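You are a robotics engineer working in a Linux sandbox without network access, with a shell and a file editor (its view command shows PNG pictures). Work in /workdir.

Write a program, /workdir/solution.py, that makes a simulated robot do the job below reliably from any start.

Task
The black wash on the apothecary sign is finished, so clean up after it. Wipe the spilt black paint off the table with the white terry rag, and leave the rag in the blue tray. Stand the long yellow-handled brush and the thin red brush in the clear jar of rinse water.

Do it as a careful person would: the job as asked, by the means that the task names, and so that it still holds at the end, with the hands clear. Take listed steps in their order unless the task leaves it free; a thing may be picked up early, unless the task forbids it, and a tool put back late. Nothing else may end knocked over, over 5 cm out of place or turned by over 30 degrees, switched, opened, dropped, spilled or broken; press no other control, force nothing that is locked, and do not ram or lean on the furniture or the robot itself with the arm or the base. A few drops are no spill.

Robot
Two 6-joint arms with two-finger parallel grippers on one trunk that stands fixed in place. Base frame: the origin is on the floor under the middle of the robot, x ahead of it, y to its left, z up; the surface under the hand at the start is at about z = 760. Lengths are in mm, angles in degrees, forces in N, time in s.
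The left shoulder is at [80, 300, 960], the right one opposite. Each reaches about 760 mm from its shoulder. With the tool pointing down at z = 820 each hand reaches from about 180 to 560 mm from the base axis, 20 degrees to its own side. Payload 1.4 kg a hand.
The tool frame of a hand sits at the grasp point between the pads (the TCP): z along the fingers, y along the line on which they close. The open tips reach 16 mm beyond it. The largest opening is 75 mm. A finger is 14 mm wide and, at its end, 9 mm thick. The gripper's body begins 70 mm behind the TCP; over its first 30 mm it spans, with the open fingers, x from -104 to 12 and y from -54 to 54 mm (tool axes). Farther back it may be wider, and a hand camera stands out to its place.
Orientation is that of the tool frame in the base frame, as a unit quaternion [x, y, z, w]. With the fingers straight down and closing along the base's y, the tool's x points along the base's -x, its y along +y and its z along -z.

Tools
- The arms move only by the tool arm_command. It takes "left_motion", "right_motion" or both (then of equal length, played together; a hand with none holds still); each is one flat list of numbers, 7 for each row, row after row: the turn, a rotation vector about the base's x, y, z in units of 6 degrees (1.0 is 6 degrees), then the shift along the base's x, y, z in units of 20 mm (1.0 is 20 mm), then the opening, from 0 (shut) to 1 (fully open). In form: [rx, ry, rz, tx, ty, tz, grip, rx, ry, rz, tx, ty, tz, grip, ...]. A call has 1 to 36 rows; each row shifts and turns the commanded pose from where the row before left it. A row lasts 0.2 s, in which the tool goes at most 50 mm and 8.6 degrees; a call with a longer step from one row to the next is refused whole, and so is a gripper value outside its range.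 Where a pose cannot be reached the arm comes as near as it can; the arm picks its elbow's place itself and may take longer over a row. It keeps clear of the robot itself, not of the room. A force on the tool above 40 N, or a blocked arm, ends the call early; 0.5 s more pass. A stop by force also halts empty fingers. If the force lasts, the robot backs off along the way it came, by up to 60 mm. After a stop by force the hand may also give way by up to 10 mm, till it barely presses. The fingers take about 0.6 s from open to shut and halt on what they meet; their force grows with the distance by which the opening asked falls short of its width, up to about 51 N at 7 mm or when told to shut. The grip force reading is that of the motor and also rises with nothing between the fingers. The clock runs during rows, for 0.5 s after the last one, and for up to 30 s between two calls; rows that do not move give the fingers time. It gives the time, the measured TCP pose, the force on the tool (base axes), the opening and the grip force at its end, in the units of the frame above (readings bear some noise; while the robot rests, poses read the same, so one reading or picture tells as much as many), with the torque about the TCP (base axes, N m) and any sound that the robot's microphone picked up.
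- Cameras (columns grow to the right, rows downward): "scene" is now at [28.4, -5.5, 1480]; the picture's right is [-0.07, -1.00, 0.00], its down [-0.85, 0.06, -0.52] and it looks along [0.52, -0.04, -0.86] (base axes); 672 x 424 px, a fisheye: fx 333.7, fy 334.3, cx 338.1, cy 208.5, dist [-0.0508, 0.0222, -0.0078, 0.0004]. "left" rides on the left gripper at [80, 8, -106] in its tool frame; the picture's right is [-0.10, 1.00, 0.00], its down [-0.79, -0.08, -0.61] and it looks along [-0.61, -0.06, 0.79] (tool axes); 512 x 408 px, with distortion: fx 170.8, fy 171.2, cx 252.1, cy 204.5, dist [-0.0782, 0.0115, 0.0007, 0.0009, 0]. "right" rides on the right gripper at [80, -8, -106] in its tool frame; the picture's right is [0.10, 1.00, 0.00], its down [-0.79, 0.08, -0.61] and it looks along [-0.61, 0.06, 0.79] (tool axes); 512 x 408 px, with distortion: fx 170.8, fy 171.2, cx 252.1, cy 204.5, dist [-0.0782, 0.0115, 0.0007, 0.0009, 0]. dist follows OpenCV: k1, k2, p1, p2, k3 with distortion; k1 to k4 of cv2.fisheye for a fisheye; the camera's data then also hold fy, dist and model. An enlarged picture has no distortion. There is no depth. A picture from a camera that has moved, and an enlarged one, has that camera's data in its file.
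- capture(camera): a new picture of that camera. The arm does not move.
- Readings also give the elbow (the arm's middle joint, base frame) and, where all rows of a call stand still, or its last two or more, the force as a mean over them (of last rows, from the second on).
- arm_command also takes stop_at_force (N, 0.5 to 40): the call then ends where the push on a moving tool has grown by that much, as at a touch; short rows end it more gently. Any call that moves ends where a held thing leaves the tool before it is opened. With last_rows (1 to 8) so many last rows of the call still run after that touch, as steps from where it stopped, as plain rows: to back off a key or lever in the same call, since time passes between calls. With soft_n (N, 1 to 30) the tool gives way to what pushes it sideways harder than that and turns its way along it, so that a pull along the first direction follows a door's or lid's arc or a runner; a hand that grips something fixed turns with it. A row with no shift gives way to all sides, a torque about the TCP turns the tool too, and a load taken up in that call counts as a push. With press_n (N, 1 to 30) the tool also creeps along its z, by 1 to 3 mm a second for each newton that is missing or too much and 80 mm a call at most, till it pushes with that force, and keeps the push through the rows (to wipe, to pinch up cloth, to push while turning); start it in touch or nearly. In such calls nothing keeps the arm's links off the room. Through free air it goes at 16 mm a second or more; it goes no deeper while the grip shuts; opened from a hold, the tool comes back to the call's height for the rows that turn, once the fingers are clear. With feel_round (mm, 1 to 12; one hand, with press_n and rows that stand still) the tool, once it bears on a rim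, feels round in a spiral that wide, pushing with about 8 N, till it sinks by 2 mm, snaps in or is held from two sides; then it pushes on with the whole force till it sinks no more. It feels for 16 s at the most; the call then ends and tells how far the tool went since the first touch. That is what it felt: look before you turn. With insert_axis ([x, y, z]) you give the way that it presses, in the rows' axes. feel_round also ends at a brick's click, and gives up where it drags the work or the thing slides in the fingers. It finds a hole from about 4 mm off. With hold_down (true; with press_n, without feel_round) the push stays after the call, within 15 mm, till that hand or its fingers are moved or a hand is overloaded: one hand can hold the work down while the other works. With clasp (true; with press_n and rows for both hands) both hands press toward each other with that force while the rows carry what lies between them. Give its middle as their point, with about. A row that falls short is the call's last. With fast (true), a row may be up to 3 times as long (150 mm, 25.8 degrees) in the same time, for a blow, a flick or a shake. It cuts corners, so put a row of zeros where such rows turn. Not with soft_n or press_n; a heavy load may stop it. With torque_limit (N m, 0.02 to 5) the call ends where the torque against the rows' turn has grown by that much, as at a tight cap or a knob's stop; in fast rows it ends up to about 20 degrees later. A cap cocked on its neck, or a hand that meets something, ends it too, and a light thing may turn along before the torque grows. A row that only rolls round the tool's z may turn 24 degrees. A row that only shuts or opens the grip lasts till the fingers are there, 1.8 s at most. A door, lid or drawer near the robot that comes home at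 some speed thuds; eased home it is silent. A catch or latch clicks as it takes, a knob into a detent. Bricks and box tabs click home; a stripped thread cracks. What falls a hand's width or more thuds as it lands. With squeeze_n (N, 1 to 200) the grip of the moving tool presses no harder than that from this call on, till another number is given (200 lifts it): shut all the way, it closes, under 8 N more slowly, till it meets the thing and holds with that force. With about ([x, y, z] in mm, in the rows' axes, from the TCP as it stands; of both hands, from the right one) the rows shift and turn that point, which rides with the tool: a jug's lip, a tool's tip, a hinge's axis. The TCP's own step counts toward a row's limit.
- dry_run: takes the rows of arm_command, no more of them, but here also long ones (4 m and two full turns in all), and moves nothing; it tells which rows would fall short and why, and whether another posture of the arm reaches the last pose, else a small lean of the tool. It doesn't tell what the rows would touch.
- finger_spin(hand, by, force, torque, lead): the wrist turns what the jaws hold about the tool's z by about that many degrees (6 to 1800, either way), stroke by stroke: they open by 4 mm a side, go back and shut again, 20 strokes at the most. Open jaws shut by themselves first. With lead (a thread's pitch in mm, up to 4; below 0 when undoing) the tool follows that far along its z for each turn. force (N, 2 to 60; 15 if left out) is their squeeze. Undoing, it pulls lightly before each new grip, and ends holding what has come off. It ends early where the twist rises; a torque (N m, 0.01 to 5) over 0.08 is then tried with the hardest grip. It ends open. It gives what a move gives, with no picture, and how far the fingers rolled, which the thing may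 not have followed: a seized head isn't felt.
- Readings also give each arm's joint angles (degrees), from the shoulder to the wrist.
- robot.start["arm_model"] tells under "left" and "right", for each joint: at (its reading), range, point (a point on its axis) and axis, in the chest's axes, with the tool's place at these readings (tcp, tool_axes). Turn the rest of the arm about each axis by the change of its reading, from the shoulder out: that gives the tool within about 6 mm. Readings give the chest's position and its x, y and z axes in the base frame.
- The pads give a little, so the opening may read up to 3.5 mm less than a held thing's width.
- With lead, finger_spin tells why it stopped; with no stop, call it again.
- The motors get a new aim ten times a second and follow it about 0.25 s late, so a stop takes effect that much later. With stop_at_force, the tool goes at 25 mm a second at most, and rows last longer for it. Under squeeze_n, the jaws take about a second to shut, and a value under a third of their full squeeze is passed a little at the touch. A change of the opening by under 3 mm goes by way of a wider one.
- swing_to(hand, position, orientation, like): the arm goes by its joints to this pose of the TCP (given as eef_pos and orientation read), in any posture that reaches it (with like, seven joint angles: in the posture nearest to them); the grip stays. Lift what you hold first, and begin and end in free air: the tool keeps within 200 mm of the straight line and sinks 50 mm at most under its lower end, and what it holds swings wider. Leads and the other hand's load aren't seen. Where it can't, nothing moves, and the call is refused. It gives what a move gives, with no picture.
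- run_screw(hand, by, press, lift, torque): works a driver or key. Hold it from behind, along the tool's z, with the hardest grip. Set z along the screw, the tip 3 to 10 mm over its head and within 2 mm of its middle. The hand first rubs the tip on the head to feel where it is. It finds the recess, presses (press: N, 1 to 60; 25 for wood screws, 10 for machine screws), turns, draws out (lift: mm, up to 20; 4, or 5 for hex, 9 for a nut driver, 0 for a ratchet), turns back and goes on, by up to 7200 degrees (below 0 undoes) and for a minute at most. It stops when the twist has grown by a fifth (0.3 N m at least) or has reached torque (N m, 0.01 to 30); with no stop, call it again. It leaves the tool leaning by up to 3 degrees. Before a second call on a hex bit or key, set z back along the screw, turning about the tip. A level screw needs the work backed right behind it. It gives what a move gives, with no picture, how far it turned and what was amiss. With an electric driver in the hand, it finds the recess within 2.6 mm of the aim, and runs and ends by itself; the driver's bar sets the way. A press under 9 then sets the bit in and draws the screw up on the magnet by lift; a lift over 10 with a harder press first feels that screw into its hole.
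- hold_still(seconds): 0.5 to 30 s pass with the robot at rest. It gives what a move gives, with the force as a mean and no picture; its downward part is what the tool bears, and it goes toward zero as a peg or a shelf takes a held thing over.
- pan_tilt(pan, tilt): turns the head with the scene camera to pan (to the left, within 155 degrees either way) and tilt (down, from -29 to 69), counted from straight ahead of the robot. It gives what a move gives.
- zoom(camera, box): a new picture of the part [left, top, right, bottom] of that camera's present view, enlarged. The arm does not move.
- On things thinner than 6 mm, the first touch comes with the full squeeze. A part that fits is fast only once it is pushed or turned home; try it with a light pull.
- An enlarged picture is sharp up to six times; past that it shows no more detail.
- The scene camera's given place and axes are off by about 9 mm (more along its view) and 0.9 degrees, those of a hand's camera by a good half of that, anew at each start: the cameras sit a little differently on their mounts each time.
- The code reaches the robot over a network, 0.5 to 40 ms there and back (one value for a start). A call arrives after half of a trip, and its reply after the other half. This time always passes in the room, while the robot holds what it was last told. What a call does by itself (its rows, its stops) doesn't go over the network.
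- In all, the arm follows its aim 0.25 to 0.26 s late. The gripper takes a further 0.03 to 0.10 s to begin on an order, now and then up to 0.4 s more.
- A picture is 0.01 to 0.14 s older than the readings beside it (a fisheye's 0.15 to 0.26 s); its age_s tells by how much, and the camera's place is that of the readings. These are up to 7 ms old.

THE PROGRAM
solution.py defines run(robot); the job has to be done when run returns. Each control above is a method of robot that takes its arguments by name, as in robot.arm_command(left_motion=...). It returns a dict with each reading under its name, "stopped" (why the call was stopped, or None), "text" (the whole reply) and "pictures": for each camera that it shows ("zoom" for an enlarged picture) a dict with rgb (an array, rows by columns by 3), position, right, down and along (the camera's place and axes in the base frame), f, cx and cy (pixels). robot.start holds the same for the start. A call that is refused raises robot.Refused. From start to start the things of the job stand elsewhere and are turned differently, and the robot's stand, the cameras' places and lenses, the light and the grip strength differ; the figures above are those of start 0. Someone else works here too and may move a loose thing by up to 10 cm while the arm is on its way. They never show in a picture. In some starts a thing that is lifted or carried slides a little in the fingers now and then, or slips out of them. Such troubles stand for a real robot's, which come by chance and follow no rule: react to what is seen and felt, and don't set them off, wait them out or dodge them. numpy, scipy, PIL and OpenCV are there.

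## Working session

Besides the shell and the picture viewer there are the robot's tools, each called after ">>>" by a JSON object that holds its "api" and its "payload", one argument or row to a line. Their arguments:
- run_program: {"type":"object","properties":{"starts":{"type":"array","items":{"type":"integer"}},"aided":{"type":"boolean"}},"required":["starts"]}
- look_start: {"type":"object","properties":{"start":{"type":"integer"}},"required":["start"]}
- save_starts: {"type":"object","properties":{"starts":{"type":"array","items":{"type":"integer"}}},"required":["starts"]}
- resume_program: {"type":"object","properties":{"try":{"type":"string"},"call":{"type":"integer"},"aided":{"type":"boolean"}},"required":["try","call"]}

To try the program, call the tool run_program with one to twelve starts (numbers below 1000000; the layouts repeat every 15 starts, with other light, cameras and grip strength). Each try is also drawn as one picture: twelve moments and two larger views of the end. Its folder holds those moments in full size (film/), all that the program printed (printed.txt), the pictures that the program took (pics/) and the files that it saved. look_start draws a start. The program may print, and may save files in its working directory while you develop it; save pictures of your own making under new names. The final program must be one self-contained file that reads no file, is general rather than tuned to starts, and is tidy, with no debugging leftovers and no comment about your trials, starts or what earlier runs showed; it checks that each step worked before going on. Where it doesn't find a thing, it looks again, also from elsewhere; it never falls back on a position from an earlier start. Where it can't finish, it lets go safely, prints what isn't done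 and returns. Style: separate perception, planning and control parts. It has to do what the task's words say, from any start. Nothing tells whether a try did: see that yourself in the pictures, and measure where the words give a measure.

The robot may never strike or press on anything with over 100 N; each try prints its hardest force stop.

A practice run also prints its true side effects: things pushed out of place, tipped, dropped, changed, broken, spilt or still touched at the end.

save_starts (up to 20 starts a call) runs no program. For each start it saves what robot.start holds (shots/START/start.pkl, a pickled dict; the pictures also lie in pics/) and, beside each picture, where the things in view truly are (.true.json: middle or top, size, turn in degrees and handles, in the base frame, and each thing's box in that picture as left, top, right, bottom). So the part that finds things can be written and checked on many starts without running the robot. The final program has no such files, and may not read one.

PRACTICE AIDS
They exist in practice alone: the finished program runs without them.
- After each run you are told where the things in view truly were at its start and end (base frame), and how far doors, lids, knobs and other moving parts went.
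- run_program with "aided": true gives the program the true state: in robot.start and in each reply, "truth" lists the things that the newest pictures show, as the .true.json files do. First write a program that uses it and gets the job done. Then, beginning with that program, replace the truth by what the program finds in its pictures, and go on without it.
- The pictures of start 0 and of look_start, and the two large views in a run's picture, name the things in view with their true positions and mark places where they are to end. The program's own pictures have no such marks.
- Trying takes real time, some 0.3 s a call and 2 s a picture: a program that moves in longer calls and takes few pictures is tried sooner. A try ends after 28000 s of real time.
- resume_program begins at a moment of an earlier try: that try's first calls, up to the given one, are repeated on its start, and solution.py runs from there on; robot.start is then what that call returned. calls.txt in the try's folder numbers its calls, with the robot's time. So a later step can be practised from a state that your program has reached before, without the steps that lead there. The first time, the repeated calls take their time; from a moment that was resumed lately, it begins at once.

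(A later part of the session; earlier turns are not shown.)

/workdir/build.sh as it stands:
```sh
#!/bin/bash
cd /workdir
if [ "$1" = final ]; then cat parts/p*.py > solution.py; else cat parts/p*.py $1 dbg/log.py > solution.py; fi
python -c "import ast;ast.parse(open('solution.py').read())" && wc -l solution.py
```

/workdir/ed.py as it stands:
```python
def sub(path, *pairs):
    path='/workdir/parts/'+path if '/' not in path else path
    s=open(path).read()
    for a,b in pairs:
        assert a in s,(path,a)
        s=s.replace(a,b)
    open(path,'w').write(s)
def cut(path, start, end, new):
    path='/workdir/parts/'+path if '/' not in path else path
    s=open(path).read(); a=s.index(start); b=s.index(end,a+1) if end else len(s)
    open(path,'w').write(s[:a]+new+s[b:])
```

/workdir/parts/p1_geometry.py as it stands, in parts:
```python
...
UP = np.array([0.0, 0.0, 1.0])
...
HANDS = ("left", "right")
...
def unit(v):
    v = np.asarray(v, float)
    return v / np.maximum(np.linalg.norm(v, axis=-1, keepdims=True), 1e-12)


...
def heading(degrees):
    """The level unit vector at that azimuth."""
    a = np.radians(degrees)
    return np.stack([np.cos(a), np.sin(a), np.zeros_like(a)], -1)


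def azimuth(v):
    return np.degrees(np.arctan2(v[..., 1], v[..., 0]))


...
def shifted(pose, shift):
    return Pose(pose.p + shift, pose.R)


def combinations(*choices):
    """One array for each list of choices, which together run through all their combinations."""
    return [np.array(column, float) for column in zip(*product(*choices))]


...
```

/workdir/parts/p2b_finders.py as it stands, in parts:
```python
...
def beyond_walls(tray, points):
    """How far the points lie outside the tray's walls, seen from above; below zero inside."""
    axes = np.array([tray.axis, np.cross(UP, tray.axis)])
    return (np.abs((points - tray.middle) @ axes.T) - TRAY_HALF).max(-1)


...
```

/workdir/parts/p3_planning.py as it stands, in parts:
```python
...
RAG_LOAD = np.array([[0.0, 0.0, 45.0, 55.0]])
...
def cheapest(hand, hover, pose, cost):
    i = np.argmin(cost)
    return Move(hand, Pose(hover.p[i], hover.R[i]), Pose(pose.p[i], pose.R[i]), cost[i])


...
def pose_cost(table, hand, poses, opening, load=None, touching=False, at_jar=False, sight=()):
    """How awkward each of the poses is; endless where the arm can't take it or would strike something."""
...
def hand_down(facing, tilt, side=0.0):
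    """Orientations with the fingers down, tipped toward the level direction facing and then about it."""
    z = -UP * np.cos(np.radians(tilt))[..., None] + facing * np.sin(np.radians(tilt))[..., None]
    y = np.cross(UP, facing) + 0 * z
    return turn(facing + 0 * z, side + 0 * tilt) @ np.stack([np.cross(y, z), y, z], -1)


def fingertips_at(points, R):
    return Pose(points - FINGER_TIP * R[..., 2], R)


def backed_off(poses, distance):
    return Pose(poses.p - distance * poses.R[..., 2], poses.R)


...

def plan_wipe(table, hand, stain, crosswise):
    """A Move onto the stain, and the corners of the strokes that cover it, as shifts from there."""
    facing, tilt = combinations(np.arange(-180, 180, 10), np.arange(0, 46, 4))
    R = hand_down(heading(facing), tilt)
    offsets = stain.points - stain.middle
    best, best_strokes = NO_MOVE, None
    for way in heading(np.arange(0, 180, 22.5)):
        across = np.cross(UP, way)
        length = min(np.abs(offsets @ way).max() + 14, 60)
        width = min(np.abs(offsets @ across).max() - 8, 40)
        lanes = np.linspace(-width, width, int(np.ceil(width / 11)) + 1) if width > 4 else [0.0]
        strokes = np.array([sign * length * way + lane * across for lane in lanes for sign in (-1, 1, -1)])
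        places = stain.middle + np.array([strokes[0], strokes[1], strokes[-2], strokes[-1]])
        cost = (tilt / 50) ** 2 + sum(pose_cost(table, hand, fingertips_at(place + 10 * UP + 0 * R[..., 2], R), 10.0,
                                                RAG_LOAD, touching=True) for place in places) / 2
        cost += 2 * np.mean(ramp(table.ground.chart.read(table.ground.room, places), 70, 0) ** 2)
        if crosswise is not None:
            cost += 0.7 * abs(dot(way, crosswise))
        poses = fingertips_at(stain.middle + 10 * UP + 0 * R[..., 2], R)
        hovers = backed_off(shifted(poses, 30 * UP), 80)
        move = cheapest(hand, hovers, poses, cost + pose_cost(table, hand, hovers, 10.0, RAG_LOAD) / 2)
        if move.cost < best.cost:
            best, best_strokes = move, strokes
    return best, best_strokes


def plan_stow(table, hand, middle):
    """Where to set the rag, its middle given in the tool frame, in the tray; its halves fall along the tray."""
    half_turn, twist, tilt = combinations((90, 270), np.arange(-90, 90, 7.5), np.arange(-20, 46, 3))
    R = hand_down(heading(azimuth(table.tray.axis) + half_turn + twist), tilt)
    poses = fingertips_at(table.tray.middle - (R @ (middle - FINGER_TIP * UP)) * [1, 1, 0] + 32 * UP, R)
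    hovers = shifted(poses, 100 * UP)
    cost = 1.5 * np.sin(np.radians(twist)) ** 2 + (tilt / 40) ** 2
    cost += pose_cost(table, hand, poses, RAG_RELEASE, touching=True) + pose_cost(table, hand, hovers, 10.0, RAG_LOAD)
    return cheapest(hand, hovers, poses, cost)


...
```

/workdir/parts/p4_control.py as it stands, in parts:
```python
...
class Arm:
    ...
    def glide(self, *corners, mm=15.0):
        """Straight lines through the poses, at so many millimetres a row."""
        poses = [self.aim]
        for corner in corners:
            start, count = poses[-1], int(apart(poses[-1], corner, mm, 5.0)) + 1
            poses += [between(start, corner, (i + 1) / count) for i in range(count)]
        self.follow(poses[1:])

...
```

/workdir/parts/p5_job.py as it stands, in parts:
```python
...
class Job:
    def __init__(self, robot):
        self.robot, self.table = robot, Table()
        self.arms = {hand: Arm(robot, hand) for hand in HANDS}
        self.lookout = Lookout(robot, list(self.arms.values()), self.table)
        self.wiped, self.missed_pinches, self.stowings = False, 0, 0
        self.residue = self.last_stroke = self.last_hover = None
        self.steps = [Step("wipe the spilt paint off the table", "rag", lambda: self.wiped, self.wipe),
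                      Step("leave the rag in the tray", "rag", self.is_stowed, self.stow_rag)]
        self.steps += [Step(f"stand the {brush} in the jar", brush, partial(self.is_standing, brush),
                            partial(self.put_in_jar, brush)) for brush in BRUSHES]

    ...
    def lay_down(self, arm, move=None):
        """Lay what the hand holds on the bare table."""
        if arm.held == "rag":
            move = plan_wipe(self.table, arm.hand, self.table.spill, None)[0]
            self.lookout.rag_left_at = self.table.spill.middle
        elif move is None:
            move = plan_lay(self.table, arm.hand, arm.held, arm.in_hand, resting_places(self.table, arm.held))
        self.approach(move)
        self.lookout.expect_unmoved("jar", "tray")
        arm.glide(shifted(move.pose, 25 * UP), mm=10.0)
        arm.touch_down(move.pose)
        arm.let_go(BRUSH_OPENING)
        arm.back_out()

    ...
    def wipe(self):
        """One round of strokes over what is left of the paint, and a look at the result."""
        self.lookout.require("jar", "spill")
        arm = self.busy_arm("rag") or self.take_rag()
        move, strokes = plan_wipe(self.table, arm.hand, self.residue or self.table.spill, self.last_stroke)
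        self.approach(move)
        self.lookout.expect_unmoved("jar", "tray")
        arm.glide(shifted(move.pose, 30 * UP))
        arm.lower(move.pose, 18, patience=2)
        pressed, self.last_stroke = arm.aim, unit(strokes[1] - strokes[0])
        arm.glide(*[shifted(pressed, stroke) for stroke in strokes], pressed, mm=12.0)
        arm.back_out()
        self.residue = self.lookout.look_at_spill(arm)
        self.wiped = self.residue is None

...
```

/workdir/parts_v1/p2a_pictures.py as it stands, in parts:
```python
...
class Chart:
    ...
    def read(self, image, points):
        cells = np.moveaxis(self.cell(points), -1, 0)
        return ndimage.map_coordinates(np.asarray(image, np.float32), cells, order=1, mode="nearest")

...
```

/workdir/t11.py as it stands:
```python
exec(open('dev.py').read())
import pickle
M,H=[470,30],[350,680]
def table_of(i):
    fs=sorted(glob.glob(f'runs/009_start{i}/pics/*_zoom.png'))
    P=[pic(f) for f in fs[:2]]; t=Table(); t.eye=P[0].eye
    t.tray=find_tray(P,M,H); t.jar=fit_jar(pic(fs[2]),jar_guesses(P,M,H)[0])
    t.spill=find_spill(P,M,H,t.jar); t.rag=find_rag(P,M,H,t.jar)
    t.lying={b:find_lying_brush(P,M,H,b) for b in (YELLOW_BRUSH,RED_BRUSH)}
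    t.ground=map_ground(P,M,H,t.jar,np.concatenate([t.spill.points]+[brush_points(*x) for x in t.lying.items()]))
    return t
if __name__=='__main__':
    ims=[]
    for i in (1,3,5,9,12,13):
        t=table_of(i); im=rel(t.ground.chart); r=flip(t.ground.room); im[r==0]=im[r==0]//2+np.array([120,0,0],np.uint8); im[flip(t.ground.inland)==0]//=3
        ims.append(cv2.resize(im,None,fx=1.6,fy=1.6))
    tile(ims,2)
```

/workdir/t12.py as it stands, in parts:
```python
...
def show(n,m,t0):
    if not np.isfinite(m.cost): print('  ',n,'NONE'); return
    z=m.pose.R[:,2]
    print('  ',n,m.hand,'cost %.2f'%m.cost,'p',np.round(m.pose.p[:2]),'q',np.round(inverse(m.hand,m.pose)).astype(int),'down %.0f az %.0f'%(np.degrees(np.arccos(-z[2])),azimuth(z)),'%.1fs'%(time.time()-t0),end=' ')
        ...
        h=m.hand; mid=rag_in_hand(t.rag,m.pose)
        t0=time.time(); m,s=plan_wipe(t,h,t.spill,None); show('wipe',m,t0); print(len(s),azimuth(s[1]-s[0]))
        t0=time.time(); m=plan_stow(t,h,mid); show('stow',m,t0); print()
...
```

```bash
cd /workdir && cat ed.py && python - <<'EOF'
from ed import *
cut('parts/p3_planning.py','def plan_wipe(','def plan_stow(','''def zigzag(table, stain, way, margin):
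    """Corners, as shifts from its middle, of strokes over the stain and a margin; they stop short of other things."""
    sides = np.array([way, np.cross(UP, way)])
    half = np.minimum(np.abs((stain.points - stain.middle) @ sides.T).max(0) + margin, 52) + (10, 0)
    lanes = np.linspace(-1, 1, int(half[1] / 3) + 2)
    corners = half * np.c_[(-1) ** np.arange(len(lanes)) * np.sqrt(1 - 0.6 * lanes ** 2), lanes] @ sides
    shares = np.linspace(0.05, 1, 20)[:, None, None]
    room = table.ground.chart.read(table.ground.room, stain.middle + shares * corners)
    return corners * np.cumprod(room > min(26, room[0].min() - 10), axis=0).mean(0)[:, None]


def plan_wipe(table, hand, stain, margin):
    """A Move onto the stain, and strokes from there: close ones to take up the paint, then wider ones crosswise."""
    strokes = np.r_[zigzag(table, stain, stain.axis, margin - 10), zigzag(table, stain, np.cross(UP, stain.axis), margin)]
    facing, tilt = combinations(np.arange(-180, 180, 10), np.arange(0, 46, 4))
    poses = fingertips_at(stain.middle + 10 * UP, hand_down(heading(facing), tilt))
    hovers = backed_off(shifted(poses, 30 * UP), 80)
    farthest = strokes[np.argmax(strokes @ heading(np.arange(0, 360, 45)).T, axis=0)]
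    cost = (tilt / 50) ** 2 + pose_cost(table, hand, hovers, 10.0, RAG_LOAD) / 2
    cost += sum(pose_cost(table, hand, shifted(poses, shift), 10.0, RAG_LOAD, touching=True) for shift in farthest) / 4
    return cheapest(hand, hovers, poses, cost), strokes


''')
sub('parts/p5_job.py',
("        self.wiped, self.missed_pinches, self.stowings = False, 0, 0\n        self.residue = self.last_stroke = self.last_hover = None",
 "        self.wiped, self.wipings, self.missed_pinches, self.stowings = False, 0, 0, 0\n        self.residue = self.last_hover = None"),
("self.table.spill, None)[0]","self.table.spill, 10.0)[0]"),
("""        \"\"\"One round of strokes over what is left of the paint, and a look at the result.\"\"\"""",
 """        \"\"\"One round of strokes over what is left of the paint, wider each time, and a look at the result.\"\"\""""),
("self.residue or self.table.spill, self.last_stroke)","self.residue or self.table.spill, 14.0 + 8 * self.wipings)"),
("""        pressed, self.last_stroke = arm.aim, unit(strokes[1] - strokes[0])
        arm.glide(*[shifted(pressed, stroke) for stroke in strokes], pressed, mm=12.0)
""","""        arm.glide(*[shifted(arm.aim, stroke) for stroke in strokes], arm.aim, mm=12.0)
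        self.wipings += 1
"""))
sub('t12.py',("t.spill,None); show('wipe',m,t0); print(len(s),azimuth(s[1]-s[0]))","t.spill,14); show('wipe',m,t0); print(len(s),np.linalg.norm(np.diff(s,axis=0),axis=1).sum().round(), 'tray %.0f'%beyond_walls(t.tray,t.spill.middle+s).min(), [round(float(plan_wipe(t,hh,t.spill,mm)[0].cost),1) for hh in HANDS for mm in (14,22,60)])"))
EOF
R=1 python t12.py 1 2 3 4 5 6 7 8 9 11 12 13 | grep wipe
```

```text
def sub(path, *pairs):
    path='/workdir/parts/'+path if '/' not in path else path
    s=open(path).read()
    for a,b in pairs:
        assert a in s,(path,a)
        s=s.replace(a,b)
    open(path,'w').write(s)
def cut(path, start, end, new):
    path='/workdir/parts/'+path if '/' not in path else path
    s=open(path).read(); a=s.index(start); b=s.index(end,a+1) if end else len(s)
    open(path,'w').write(s[:a]+new+s[b:])Traceback (most recent call last):
  File "<stdin>", line 38, in <module>
  File "/workdir/ed.py", line 3, in sub
    s=open(path).read()
      ~~~~^^^^^^
FileNotFoundError: [Errno 2] No such file or directory: '/workdir/parts/t12.py'
Traceback (most recent call last):
  File "/workdir/t12.py", line 13, in <module>
    t0=time.time(); m,s=plan_wipe(t,h,t.spill,None); show('wipe',m,t0); print(len(s),azimuth(s[1]-s[0]))
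                        ~~~~~~~~~^^^^^^^^^^^^^^^^^^
  File "/workdir/parts/p3_planning.py", line 233, in plan_wipe
    strokes = np.r_[zigzag(table, stain, stain.axis, margin - 10), zigzag(table, stain, np.cross(UP, stain.axis), margin)]
                                                     ~~~~~~~^~~~
TypeError: unsupported operand type(s) for -: 'NoneType' and 'int'
```

```bash
cd /workdir && python - <<'EOF'
from ed import *
sub('./t12.py',("t.spill,None); show('wipe',m,t0); print(len(s),azimuth(s[1]-s[0]))","t.spill,14); show('wipe',m,t0); print(len(s),np.linalg.norm(np.diff(s,axis=0),axis=1).sum().round(), 'tray %.0f'%beyond_walls(t.tray,t.spill.middle+s).min(), [round(float(plan_wipe(t,hh,t.spill,mm)[0].cost),1) for hh in HANDS for mm in (14,22,60)])"))
EOF
R=1 python t12.py 1 2 3 4 5 6 7 8 9 11 12 13 | grep wipe
```

```text
   wipe left cost 0.33 p [480.   0.] q [-37  54  71  36  14 -35] down 24 az 0 0.1s 29 2413.0 tray 46 [0.3, 0.5, 0.6, 0.2, 0.4, 0.5]
   wipe left cost 0.13 p [449.   7.] q [-37  53  71  43  10 -36] down 16 az 0 0.1s 29 2429.0 tray 47 [0.1, 0.3, 0.3, 0.1, 0.3, 0.3]
   wipe left cost 0.00 p [377. 313.] q [  1  33 109  38   0  11] down 0 az 0 0.1s 29 2437.0 tray 47 [0.0, 0.0, 0.0, inf, inf, inf]
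   wipe left cost 0.00 p [450.  92.] q [-22  47  84  49   0 -92] down 0 az 0 0.1s 28 2263.0 tray 88 [0.0, 0.0, 0.0, 0.3, 0.6, 0.6]
   wipe left cost 1.16 p [501. -43.] q [-37  56  71  22  -7  11] down 32 az -50 0.0s 29 2233.0 tray 35 [1.2, 1.2, 1.3, 0.4, 0.6, 0.7]
   wipe left cost 0.12 p [448.  -2.] q [-38  54  71  41   5 -17] down 16 az -20 0.1s 29 2474.0 tray 92 [0.1, 0.2, 0.2, 0.1, 0.1, 0.1]
   wipe left cost 0.95 p [497. -41.] q [-36  56  70  24 -13  21] down 32 az -60 0.0s 28 2222.0 tray 31 [1.0, 0.8, 1.0, 0.3, 0.4, 0.6]
   wipe left cost 1.50 p [515. -41.] q [-34  56  71  20 -15  21] down 36 az -60 0.0s 29 2347.0 tray 38 [1.5, 1.6, 1.6, 0.6, 0.6, 0.7]
   wipe left cost 0.11 p [451.   3.] q [-37  54  70  42   7 -26] down 16 az -10 0.1s 29 2429.0 tray 110 [0.1, 0.2, 0.2, 0.1, 0.2, 0.2]
   wipe left cost 0.25 p [488.   5.] q [-36  54  72  33  10 -24] down 24 az -10 0.0s 28 2250.0 tray 52 [0.2, 0.4, 0.4, 0.3, 0.4, 0.4]
   wipe left cost 0.48 p [504. -40.] q [-36  56  70  22  -7  12] down 32 az -50 0.0s 29 2432.0 tray 50 [0.5, 0.6, 0.6, 0.2, 0.3, 0.3]
   wipe left cost 0.54 p [489. -83.] q [-41  57  71  17  -5   7] down 36 az -50 0.0s 28 2260.0 tray 63 [0.5, 0.7, 0.7, 0.1, 0.2, 0.2]
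```

```bash
cd /workdir && ./build.sh
```

```text
1736 solution.py
```

>>> {"api": "run_program", "payload": {
  "starts": [15,17,22,35,38,27],
  "aided": true
}}

```text
start 15: the program ran to its end; ended at 393 s after 207 calls; force stops 0; side effects: tray was pushed out of place; picture: runs/017_start15/film.png
truly, at the start (base frame, mm): terry rag middle [607.0, 130.0, 769.0]; sorting tray top [278.0, -61.0, 762.0], turned -169.0 degrees; flat paint brush middle [538.0, -296.0, 767.0], turned 63.0 degrees; water jar middle [353.0, -240.0, 825.0], turned -42.0 degrees; detail brush middle [387.0, 251.0, 763.0], turned -78.0 degrees; tube cap middle [577.0, -325.0, 784.0], turned 92.0 degrees; pearl grey paint tube middle [660.0, -323.0, 773.0], turned 92.0 degrees; tube cap middle [498.0, 442.0, 784.0], turned 93.0 degrees; lamp black paint tube middle [581.0, 446.0, 773.0], turned 93.0 degrees; tube cap middle [503.0, 545.0, 784.0], turned 87.0 degrees; apothecary sign middle [686.0, -111.0, 766.0], turned -90.0 degrees; felt sheet middle [711.0, -117.0, 761.0]; antique gold paint tube middle [586.0, 540.0, 773.0], turned 87.0 degrees; dragonfly middle [800.0, -301.0, 762.0], turned -89.0 degrees; tube cap middle [493.0, 613.0, 784.0], turned 92.0 degrees; sorting tray middle [278.0, -61.0, 772.0], turned -166.0 degrees
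truly, at the end (base frame, mm): terry rag middle [355.0, 11.0, 778.0]; sorting tray top [341.0, -21.0, 762.0], turned -108.0 degrees; flat paint brush middle [388.0, -210.0, 905.0], turned -140.0 degrees; water jar middle [353.0, -240.0, 825.0], turned -42.0 degrees; detail brush middle [365.0, -263.0, 849.0], turned 105.0 degrees; tube cap middle [493.0, 613.0, 784.0], turned 92.0 degrees; tube cap middle [503.0, 545.0, 784.0], turned 87.0 degrees; tube cap middle [498.0, 700.0, 784.0], turned 90.0 degrees; tube cap middle [498.0, 442.0, 784.0], turned 93.0 degrees
Looking again: the tray has moved
All done.
clock 393.0 calls 207

start 17: the program ran to its end; ended at 260 s after 156 calls; force stops 0; side effects: none; picture: runs/017_start17/film.png
truly, at the start (base frame, mm): terry rag middle [607.0, 130.0, 769.0]; sorting tray top [290.0, -84.0, 762.0], turned 86.0 degrees; flat paint brush middle [538.0, -296.0, 767.0], turned 63.0 degrees; water jar middle [430.0, -210.0, 825.0], turned -90.0 degrees; detail brush middle [333.0, 161.0, 763.0], turned -46.0 degrees; tube cap middle [498.0, 442.0, 784.0], turned 93.0 degrees; sorting tray middle [290.0, -84.0, 772.0], turned 89.0 degrees; lamp black paint tube middle [581.0, 446.0, 773.0], turned 93.0 degrees; tube cap middle [577.0, -325.0, 784.0], turned 92.0 degrees; tube cap middle [503.0, 545.0, 784.0], turned 87.0 degrees; antique gold paint tube middle [586.0, 540.0, 773.0], turned 87.0 degrees; tube cap middle [493.0, 613.0, 784.0], turned 92.0 degrees; pearl grey paint tube middle [660.0, -323.0, 773.0], turned 92.0 degrees; copper paint tube middle [576.0, 617.0, 773.0], turned 92.0 degrees; paint palette middle [743.0, 162.0, 766.0], turned -90.0 degrees; felt scrap middle [790.0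, 287.0, 772.0]
truly, at the end (base frame, mm): terry rag middle [295.0, -109.0, 784.0]; sorting tray top [290.0, -84.0, 762.0], turned 86.0 degrees; flat paint brush middle [473.0, -193.0, 907.0], turned -162.0 degrees; water jar middle [430.0, -210.0, 825.0], turned -90.0 degrees; detail brush middle [439.0, -212.0, 840.0], turned -160.0 degrees
All done.
clock 259.2 calls 156

start 22: the program ran to its end; ended at 227 s after 128 calls; force stops 0; side effects: none; picture: runs/017_start22/film.png
truly, at the start (base frame, mm): terry rag middle [657.0, 80.0, 769.0]; sorting tray top [326.0, -97.0, 762.0], turned 176.0 degrees; flat paint brush middle [588.0, -346.0, 767.0], turned 63.0 degrees; water jar middle [371.0, -266.0, 825.0], turned 7.0 degrees; detail brush middle [495.0, 200.0, 763.0], turned 98.0 degrees; tube cap middle [627.0, -375.0, 784.0], turned 92.0 degrees; pearl grey paint tube middle [710.0, -373.0, 773.0], turned 92.0 degrees; lamp black paint tube middle [631.0, 396.0, 773.0], turned 93.0 degrees; tube cap middle [553.0, 495.0, 784.0], turned 87.0 degrees; sorting tray middle [326.0, -97.0, 772.0], turned 179.0 degrees; apothecary sign middle [736.0, -161.0, 766.0], turned -90.0 degrees; felt sheet middle [761.0, -167.0, 761.0]; antique gold paint tube middle [636.0, 490.0, 773.0], turned 87.0 degrees; tube cap middle [543.0, 563.0, 784.0], turned 92.0 degrees; copper paint tube middle [626.0, 567.0, 773.0], turned 92.0 degrees; dragonfly middle [850.0, -351.0, 762.0], turned -89.0 degrees
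truly, at the end (base frame, mm): terry rag middle [329.0, -97.0, 777.0]; sorting tray top [326.0, -97.0, 762.0], turned 176.0 degrees; flat paint brush middle [418.0, -256.0, 907.0], turned -168.0 degrees; water jar middle [372.0, -266.0, 825.0], turned 7.0 degrees; detail brush middle [368.0, -294.0, 851.0], turned 65.0 degrees
truly, parts that move: dryer dial turns from 0 (shut) to 120 (open) degrees: 0 at the start, 0 to 0 on the way, 0 at the end
All done.
clock 226.3 calls 128

start 35: the program ran to its end; ended at 224 s after 126 calls; force stops 0; side effects: none; picture: runs/017_start35/film.png
truly, at the start (base frame, mm): terry rag middle [657.0, 80.0, 769.0]; sorting tray top [334.0, -65.0, 762.0], turned -13.0 degrees; flat paint brush middle [588.0, -346.0, 767.0], turned 63.0 degrees; water jar middle [390.0, -244.0, 825.0], turned -4.0 degrees; detail brush middle [485.0, 285.0, 763.0], turned -154.0 degrees; tube cap middle [548.0, 392.0, 784.0], turned 93.0 degrees; sorting tray middle [334.0, -65.0, 772.0], turned -10.0 degrees; lamp black paint tube middle [631.0, 396.0, 773.0], turned 93.0 degrees; tube cap middle [553.0, 495.0, 784.0], turned 87.0 degrees; antique gold paint tube middle [636.0, 490.0, 773.0], turned 87.0 degrees; tube cap middle [543.0, 563.0, 784.0], turned 92.0 degrees; tube cap middle [627.0, -375.0, 784.0], turned 92.0 degrees; copper paint tube middle [626.0, 567.0, 773.0], turned 92.0 degrees; tube cap middle [548.0, 650.0, 784.0], turned 90.0 degrees; pearl grey paint tube middle [710.0, -373.0, 773.0], turned 92.0 degrees; olive green paint tube middle [631.0, 650.0, 773.0], turned 90.0 degrees
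truly, at the end (base frame, mm): terry rag middle [325.0, -66.0, 780.0]; sorting tray top [334.0, -65.0, 762.0], turned -13.0 degrees; flat paint brush middle [438.0, -228.0, 905.0], turned -163.0 degrees; water jar middle [393.0, -240.0, 825.0], turned -10.0 degrees; detail brush middle [382.0, -266.0, 850.0], turned 53.0 degrees
All done.
clock 223.1 calls 126

start 38: the program ran to its end; ended at 263 s after 165 calls; force stops 0; side effects: none; picture: runs/017_start38/film.png
truly, at the start (base frame, mm): terry rag middle [657.0, 80.0, 769.0]; sorting tray top [334.0, -43.0, 762.0], turned -8.0 degrees; flat paint brush middle [588.0, -346.0, 767.0], turned 63.0 degrees; water jar middle [480.0, -260.0, 825.0], turned -90.0 degrees; detail brush middle [479.0, 218.0, 763.0], turned 138.0 degrees; tube cap middle [627.0, -375.0, 784.0], turned 92.0 degrees; lamp black paint tube middle [631.0, 396.0, 773.0], turned 93.0 degrees; tube cap middle [553.0, 495.0, 784.0], turned 87.0 degrees; sorting tray middle [334.0, -43.0, 772.0], turned -5.0 degrees; antique gold paint tube middle [636.0, 490.0, 773.0], turned 87.0 degrees; tube cap middle [543.0, 563.0, 784.0], turned 92.0 degrees; pearl grey paint tube middle [710.0, -373.0, 773.0], turned 92.0 degrees; copper paint tube middle [626.0, 567.0, 773.0], turned 92.0 degrees; apothecary sign middle [736.0, -161.0, 766.0], turned -90.0 degrees; tube cap middle [548.0, 650.0, 784.0], turned 90.0 degrees; felt sheet middle [761.0, -167.0, 761.0]
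truly, at the end (base frame, mm): terry rag middle [339.0, -45.0, 779.0]; sorting tray top [334.0, -43.0, 762.0], turned -8.0 degrees; flat paint brush middle [516.0, -230.0, 905.0], turned -135.0 degrees; water jar middle [480.0, -260.0, 825.0], turned -90.0 degrees; detail brush middle [478.0, -271.0, 841.0], turned 127.0 degrees
Looking again: no hand can get there
Looking again: no hand can get there
Looking again: no hand can get there
Looking again: no hand can get there
All done.
clock 229.6 calls 165

start 27: the program ran to its end; ended at 254 s after 148 calls; force stops 0; side effects: none; picture: runs/017_start27/film.png
truly, at the start (base frame, mm): terry rag middle [657.0, 80.0, 769.0]; sorting tray top [340.0, -160.0, 762.0], turned -93.0 degrees; flat paint brush middle [588.0, -346.0, 767.0], turned 63.0 degrees; water jar middle [480.0, -260.0, 825.0], turned -90.0 degrees; detail brush middle [470.0, 277.0, 763.0], turned 17.0 degrees; sorting tray middle [340.0, -160.0, 772.0], turned -90.0 degrees; tube cap middle [627.0, -375.0, 784.0], turned 92.0 degrees; lamp black paint tube middle [631.0, 396.0, 773.0], turned 93.0 degrees; tube cap middle [553.0, 495.0, 784.0], turned 87.0 degrees; antique gold paint tube middle [636.0, 490.0, 773.0], turned 87.0 degrees; tube cap middle [543.0, 563.0, 784.0], turned 92.0 degrees; pearl grey paint tube middle [710.0, -373.0, 773.0], turned 92.0 degrees; copper paint tube middle [626.0, 567.0, 773.0], turned 92.0 degrees; apothecary sign middle [736.0, -161.0, 766.0], turned -90.0 degrees; tube cap middle [548.0, 650.0, 784.0], turned 90.0 degrees; felt sheet middle [761.0, -167.0, 761.0]
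truly, at the end (base frame, mm): terry rag middle [349.0, -138.0, 780.0]; sorting tray top [340.0, -160.0, 762.0], turned -93.0 degrees; flat paint brush middle [525.0, -246.0, 907.0], turned -167.0 degrees; water jar middle [480.0, -260.0, 825.0], turned -90.0 degrees; detail brush middle [509.0, -261.0, 851.0], turned -157.0 degrees
All done.
clock 253.9 calls 148
```

```bash
cd /workdir && grep -nE 'truth sorting tray|^==|^!!|lower|grip|let_go|plan_(pinch|wipe|stow)|find_resid|rag_at_tray' runs/017_start15/log.txt | cut -c1-210 | head -120
```

```text
5:     truth sorting tray {'centre': [278.0, -61.0, 772.0], 'yaw': -166.0, 'tilt': 0, 'foot_top_z': [760.0, 785.0]}
6:== work
7:== recover
13:== locate_jar [., .]
17:== look_into_jar . [yellow brush, red brush]
18:== survey
26:== locate_jar [., .]
30:== look_into_jar . [yellow brush, red brush]
33:    find_rag_at_tray -> None
37:== wipe
38:== take_rag
39:    plan_pinch -> Move(left cost 0.16 p [610.8 148.2 780.6] q [-16.   68.6  43.9  44.    5.1 -11.6])
40:    plan_pinch -> Move(right cost 8.14 p [583.  118.7 777.5] q [39.  84.1 21.1 30.9 -1.6  1.6])
53:  #23 t=31 left lower at [614.3 147.8 787.5] tipz 773.0 lag [ 6.2 -3.3 18.9] [-0.8 -1.7  0.2] w 65.8 F [10.7, -3.9, 4.0]
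55:  #24 t=37 left grip at [617. 147. 788.] tipz 773.6 lag [ 8.9 -4.1 19.4] [-1.  -2.6  0. ] w 7.5 F [-3.6, 0.5, 2.7]
58:    plan_wipe -> [Move(left cost 0.18 p [457.5  15.  785.4] q [-35.9  53.7  70.3  43.    9.3 -34.8]), array(29, 3)]
74:  #36 t=51 left lower at [458.9  13.  788.7] tipz 773.4 lag [ 4.4 -9.4 29.3] [-1.9 -1.9 -0.6] w 7.4 F [-1.1, -1.1, 10.6]
85:== look_at_spill left
86:== step_aside left [[461.9  15.  760. ]] 55
92:    find_residue -> Patch([447.4  -0.2 760. ] az -44 n 466)
93:== wipe
94:    plan_wipe -> [Move(left cost 0.27 p [443.1  -1.  785.4] q [-38.5  54.   69.5  45.8  11.9 -47.3]), array(26, 3)]
111:  #57 t=115 left lower at [444.3  -2.2 789.1] tipz 773.7 lag [ 6.7 -5.9 29.7] [-2.  -1.8 -0.3] w 7.3 F [-3.5, 1.3, 9.7]
120:== look_at_spill left
121:== step_aside left [[461.9  15.  760. ]] 55
127:    find_residue -> Patch([449.1  -2.1 760. ] az -40 n 426)
128:== wipe
129:    plan_wipe -> [Move(left cost 0.31 p [444.7  -2.1 785.4] q [-38.4  53.8  69.9  43.6   9.9 -37.3]), array(29, 3)]
145:  #75 t=169 left lower at [446.7  -4.4 790.3] tipz 775.0 lag [ 6.7 -5.1 23.9] [-1.9 -2.   0.2] w 7.1 F [0.8, 0.0, 7.5]
156:== look_at_spill left
157:== step_aside left [[461.9  15.  760. ]] 55
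163:    find_residue -> None
164:== stow_rag
165:    plan_stow -> Move(left cost 1.39 p [294.8 -48.2 807.6] q [-56.2  38.5  92.3  36.4  -2.7  11.8])
181:  #95 t=234 left lower at [294.7 -49.6 809.4] tipz 793.8 lag [ 2.3 -2.1  5.8] [-0.8 -0.1  0.7] w 7.1 F [0.5, -0.9, 1.0]
183:  #96 t=235 left let_go at [294.7 -48.7 807.3] tipz 791.7 lag [ 2.3 -1.2  3.7] [-0.8  0.   0.2] w 48.4 F [-1.1, 0.8, 1.6]
185:     truth sorting tray {'centre': [278.0, -60.0, 772.0], 'yaw': -166.0, 'tilt': 0, 'foot_top_z': [760.0, 785.0]}
187:== survey
193:== locate_jar [., .]
197:== look_into_jar . [yellow brush, red brush]
199:    find_rag_at_tray -> Patch([330.5 -11.1 760. ] az -84 n 2477)
202:== stow_rag
203:== take_rag
204:    plan_pinch -> Move(left cost 2.02 p [328.6  -9.9 781.8] q [-48.4  43.4  90.3  38.5   1.9 -13.9])
205:    plan_pinch -> Move(right cost 2.02 p [328.6  -9.9 781.8] q [44.3 39.  98.1 41.3 -7.8 78.6])
218:  #111 t=259 right lower at [329.9  -7.6 789.7] tipz 773.9 lag [ 2.3  7.9 19.9] [ 1.8 -0.8  0. ] w 65.9 F [-3.4, -3.2, 8.5]
220:     truth sorting tray {'centre': [259.0, -36.0, 772.0], 'yaw': 168.0, 'tilt': 0, 'foot_top_z': [760.0, 785.0]}
221:  #112 t=262 right grip at [339.2  -1.4 790.4] tipz 774.6 lag [11.6 14.1 20.6] [ 2.8 -3.3  1. ] w 14.5 F [-1.6, -1.0, 9.2]
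223:     truth sorting tray {'centre': [246.0, -23.0, 818.0], 'yaw': 157.0, 'tilt': 25, 'foot_top_z': [761.0, 875.0]}
225:    plan_stow -> Move(right cost 1.26 p [293.2 -42.2 808. ] q [ 54.3  33.3 102.6  45.4  -1.6 -51. ])
228:     truth sorting tray {'centre': [341.0, -21.0, 772.0], 'yaw': -105.0, 'tilt': 0, 'foot_top_z': [760.0, 785.0]}
233:!! setback in stow_rag the tray has moved
234:== recover
239:== locate_jar [., .]
241:== survey
242:== step_aside right [[ 366. -224.  760.], [294.3 -46.1 760. ]] 80
251:== locate_jar [., .]
255:== look_into_jar . [yellow brush, red brush]
259:== stow_rag
260:    plan_stow -> Move(right cost 1.26 p [354.   -6.6 808. ] q [41.3 42.9 84.9 49.9 -3.3 55.3])
276:  #134 t=291 right lower at [353.8  -5.4 808.7] tipz 792.7 lag [-0.3  2.4  4.7] [ 0.4 -0.6  1.7] w 9.9 F [0.1, 0.4, 0.7]
278:  #135 t=292 right let_go at [354.1  -4.8 808.7] tipz 792.7 lag [0.  3.  4.7] [ 0.3 -0.6  0.4] w 48.2 F [0.4, 0.6, 1.3]
281:== survey
287:== locate_jar [., .]
291:== look_into_jar . [yellow brush, red brush]
293:    find_rag_at_tray -> Patch([363.1  20.1 760. ] az 128 n 3012)
296:== put_in_jar yellow brush
298:== take_brush yellow brush Move(right cost 0.70 p [ 536.4 -305.4  775.7] q [ -9.5  50.2  83.5  42.5  11.4 108.7])
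307:  #150 t=313 right lower at [ 532.5 -302.7  770.2] tipz 754.6 lag [ 2.7 -2.3  9.5] [-0.3 -1.  -0.5] w 34.1 F [1.0, -1.5, 3.2]
309:  #152 t=315 right grip at [ 530.7 -302.1  769.7] tipz 754.1 lag [ 0.9 -1.7  3. ] [-0.1 -0.4 -0.3] w 8.6 F [-2.9, -1.0, 1.7]
312:== stand_brush right
313:== hold_over_jar right
318:== look_at_hold right
330:== look_at_hold right
340:  #166 t=335 right lower at [ 369.2 -240.3  949. ] tipz 943.0 lag [-0.4  1.4 -0.4] [-0.2  0.2 -0.3] w 8.6 F [0.4, -1.5, 1.8]
342:  #167 t=336 right let_go at [ 369.4 -240.8  948.2] tipz 942.1 lag [-0.2  0.9 -1.2] [-0.6 -0.1 -0. ] w 33.4 F [-0.4, 0.6, 0.3]
344:== survey
350:== locate_jar [., .]
354:== look_into_jar . [yellow brush, red brush]
357:    find_rag_at_tray -> Patch([363.2  20.  760. ] az 126 n 3008)
360:== put_in_jar red brush
362:== take_brush red brush Move(left cost 0.08 p [380.8 317.5 775.8] q [ 16.1  28.6 122.6  29.3 -10.  -87.2])
371:  #181 t=358 left lower at [379.  317.7 778. ] tipz 762.2 lag [ 2.6  3.7 10.2] [ 0.5 -0.6  0.2] w 33.6 F [-1.7, -0.2, 8.5]
373:  #183 t=360 left grip at [380.4 316.5 778.3] tipz 762.5 lag [4.  2.5 4.5] [ 0.6 -0.8  0.2] w 3.3 F [-0.8, 1.5, 2.3]
376:== stand_brush left
377:== hold_over_jar left
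382:== look_at_hold left
389:== look_at_hold left
401:== look_at_hold left
414:  #200 t=382 left lower at [ 357.9 -261.4  944.1] tipz 939.2 lag [1.9 1.  8.6] [-0.9 -0.1 -0.3] w 3.3 F [-1.6, -1.0, 1.6]
417:  #201 t=383 left let_go at [ 357.9 -261.8  944.3] tipz 939.4 lag [1.9 0.6 8.8] [-0.9 -0.2 -0.5] w 21.5 F [0.3, 0.2, 1.9]
421:== survey
427:== locate_jar [., .]
431:== look_into_jar . [yellow brush, red brush]
435:    find_rag_at_tray -> Patch([363.1  19.9 760. ] az 126 n 3011)
```

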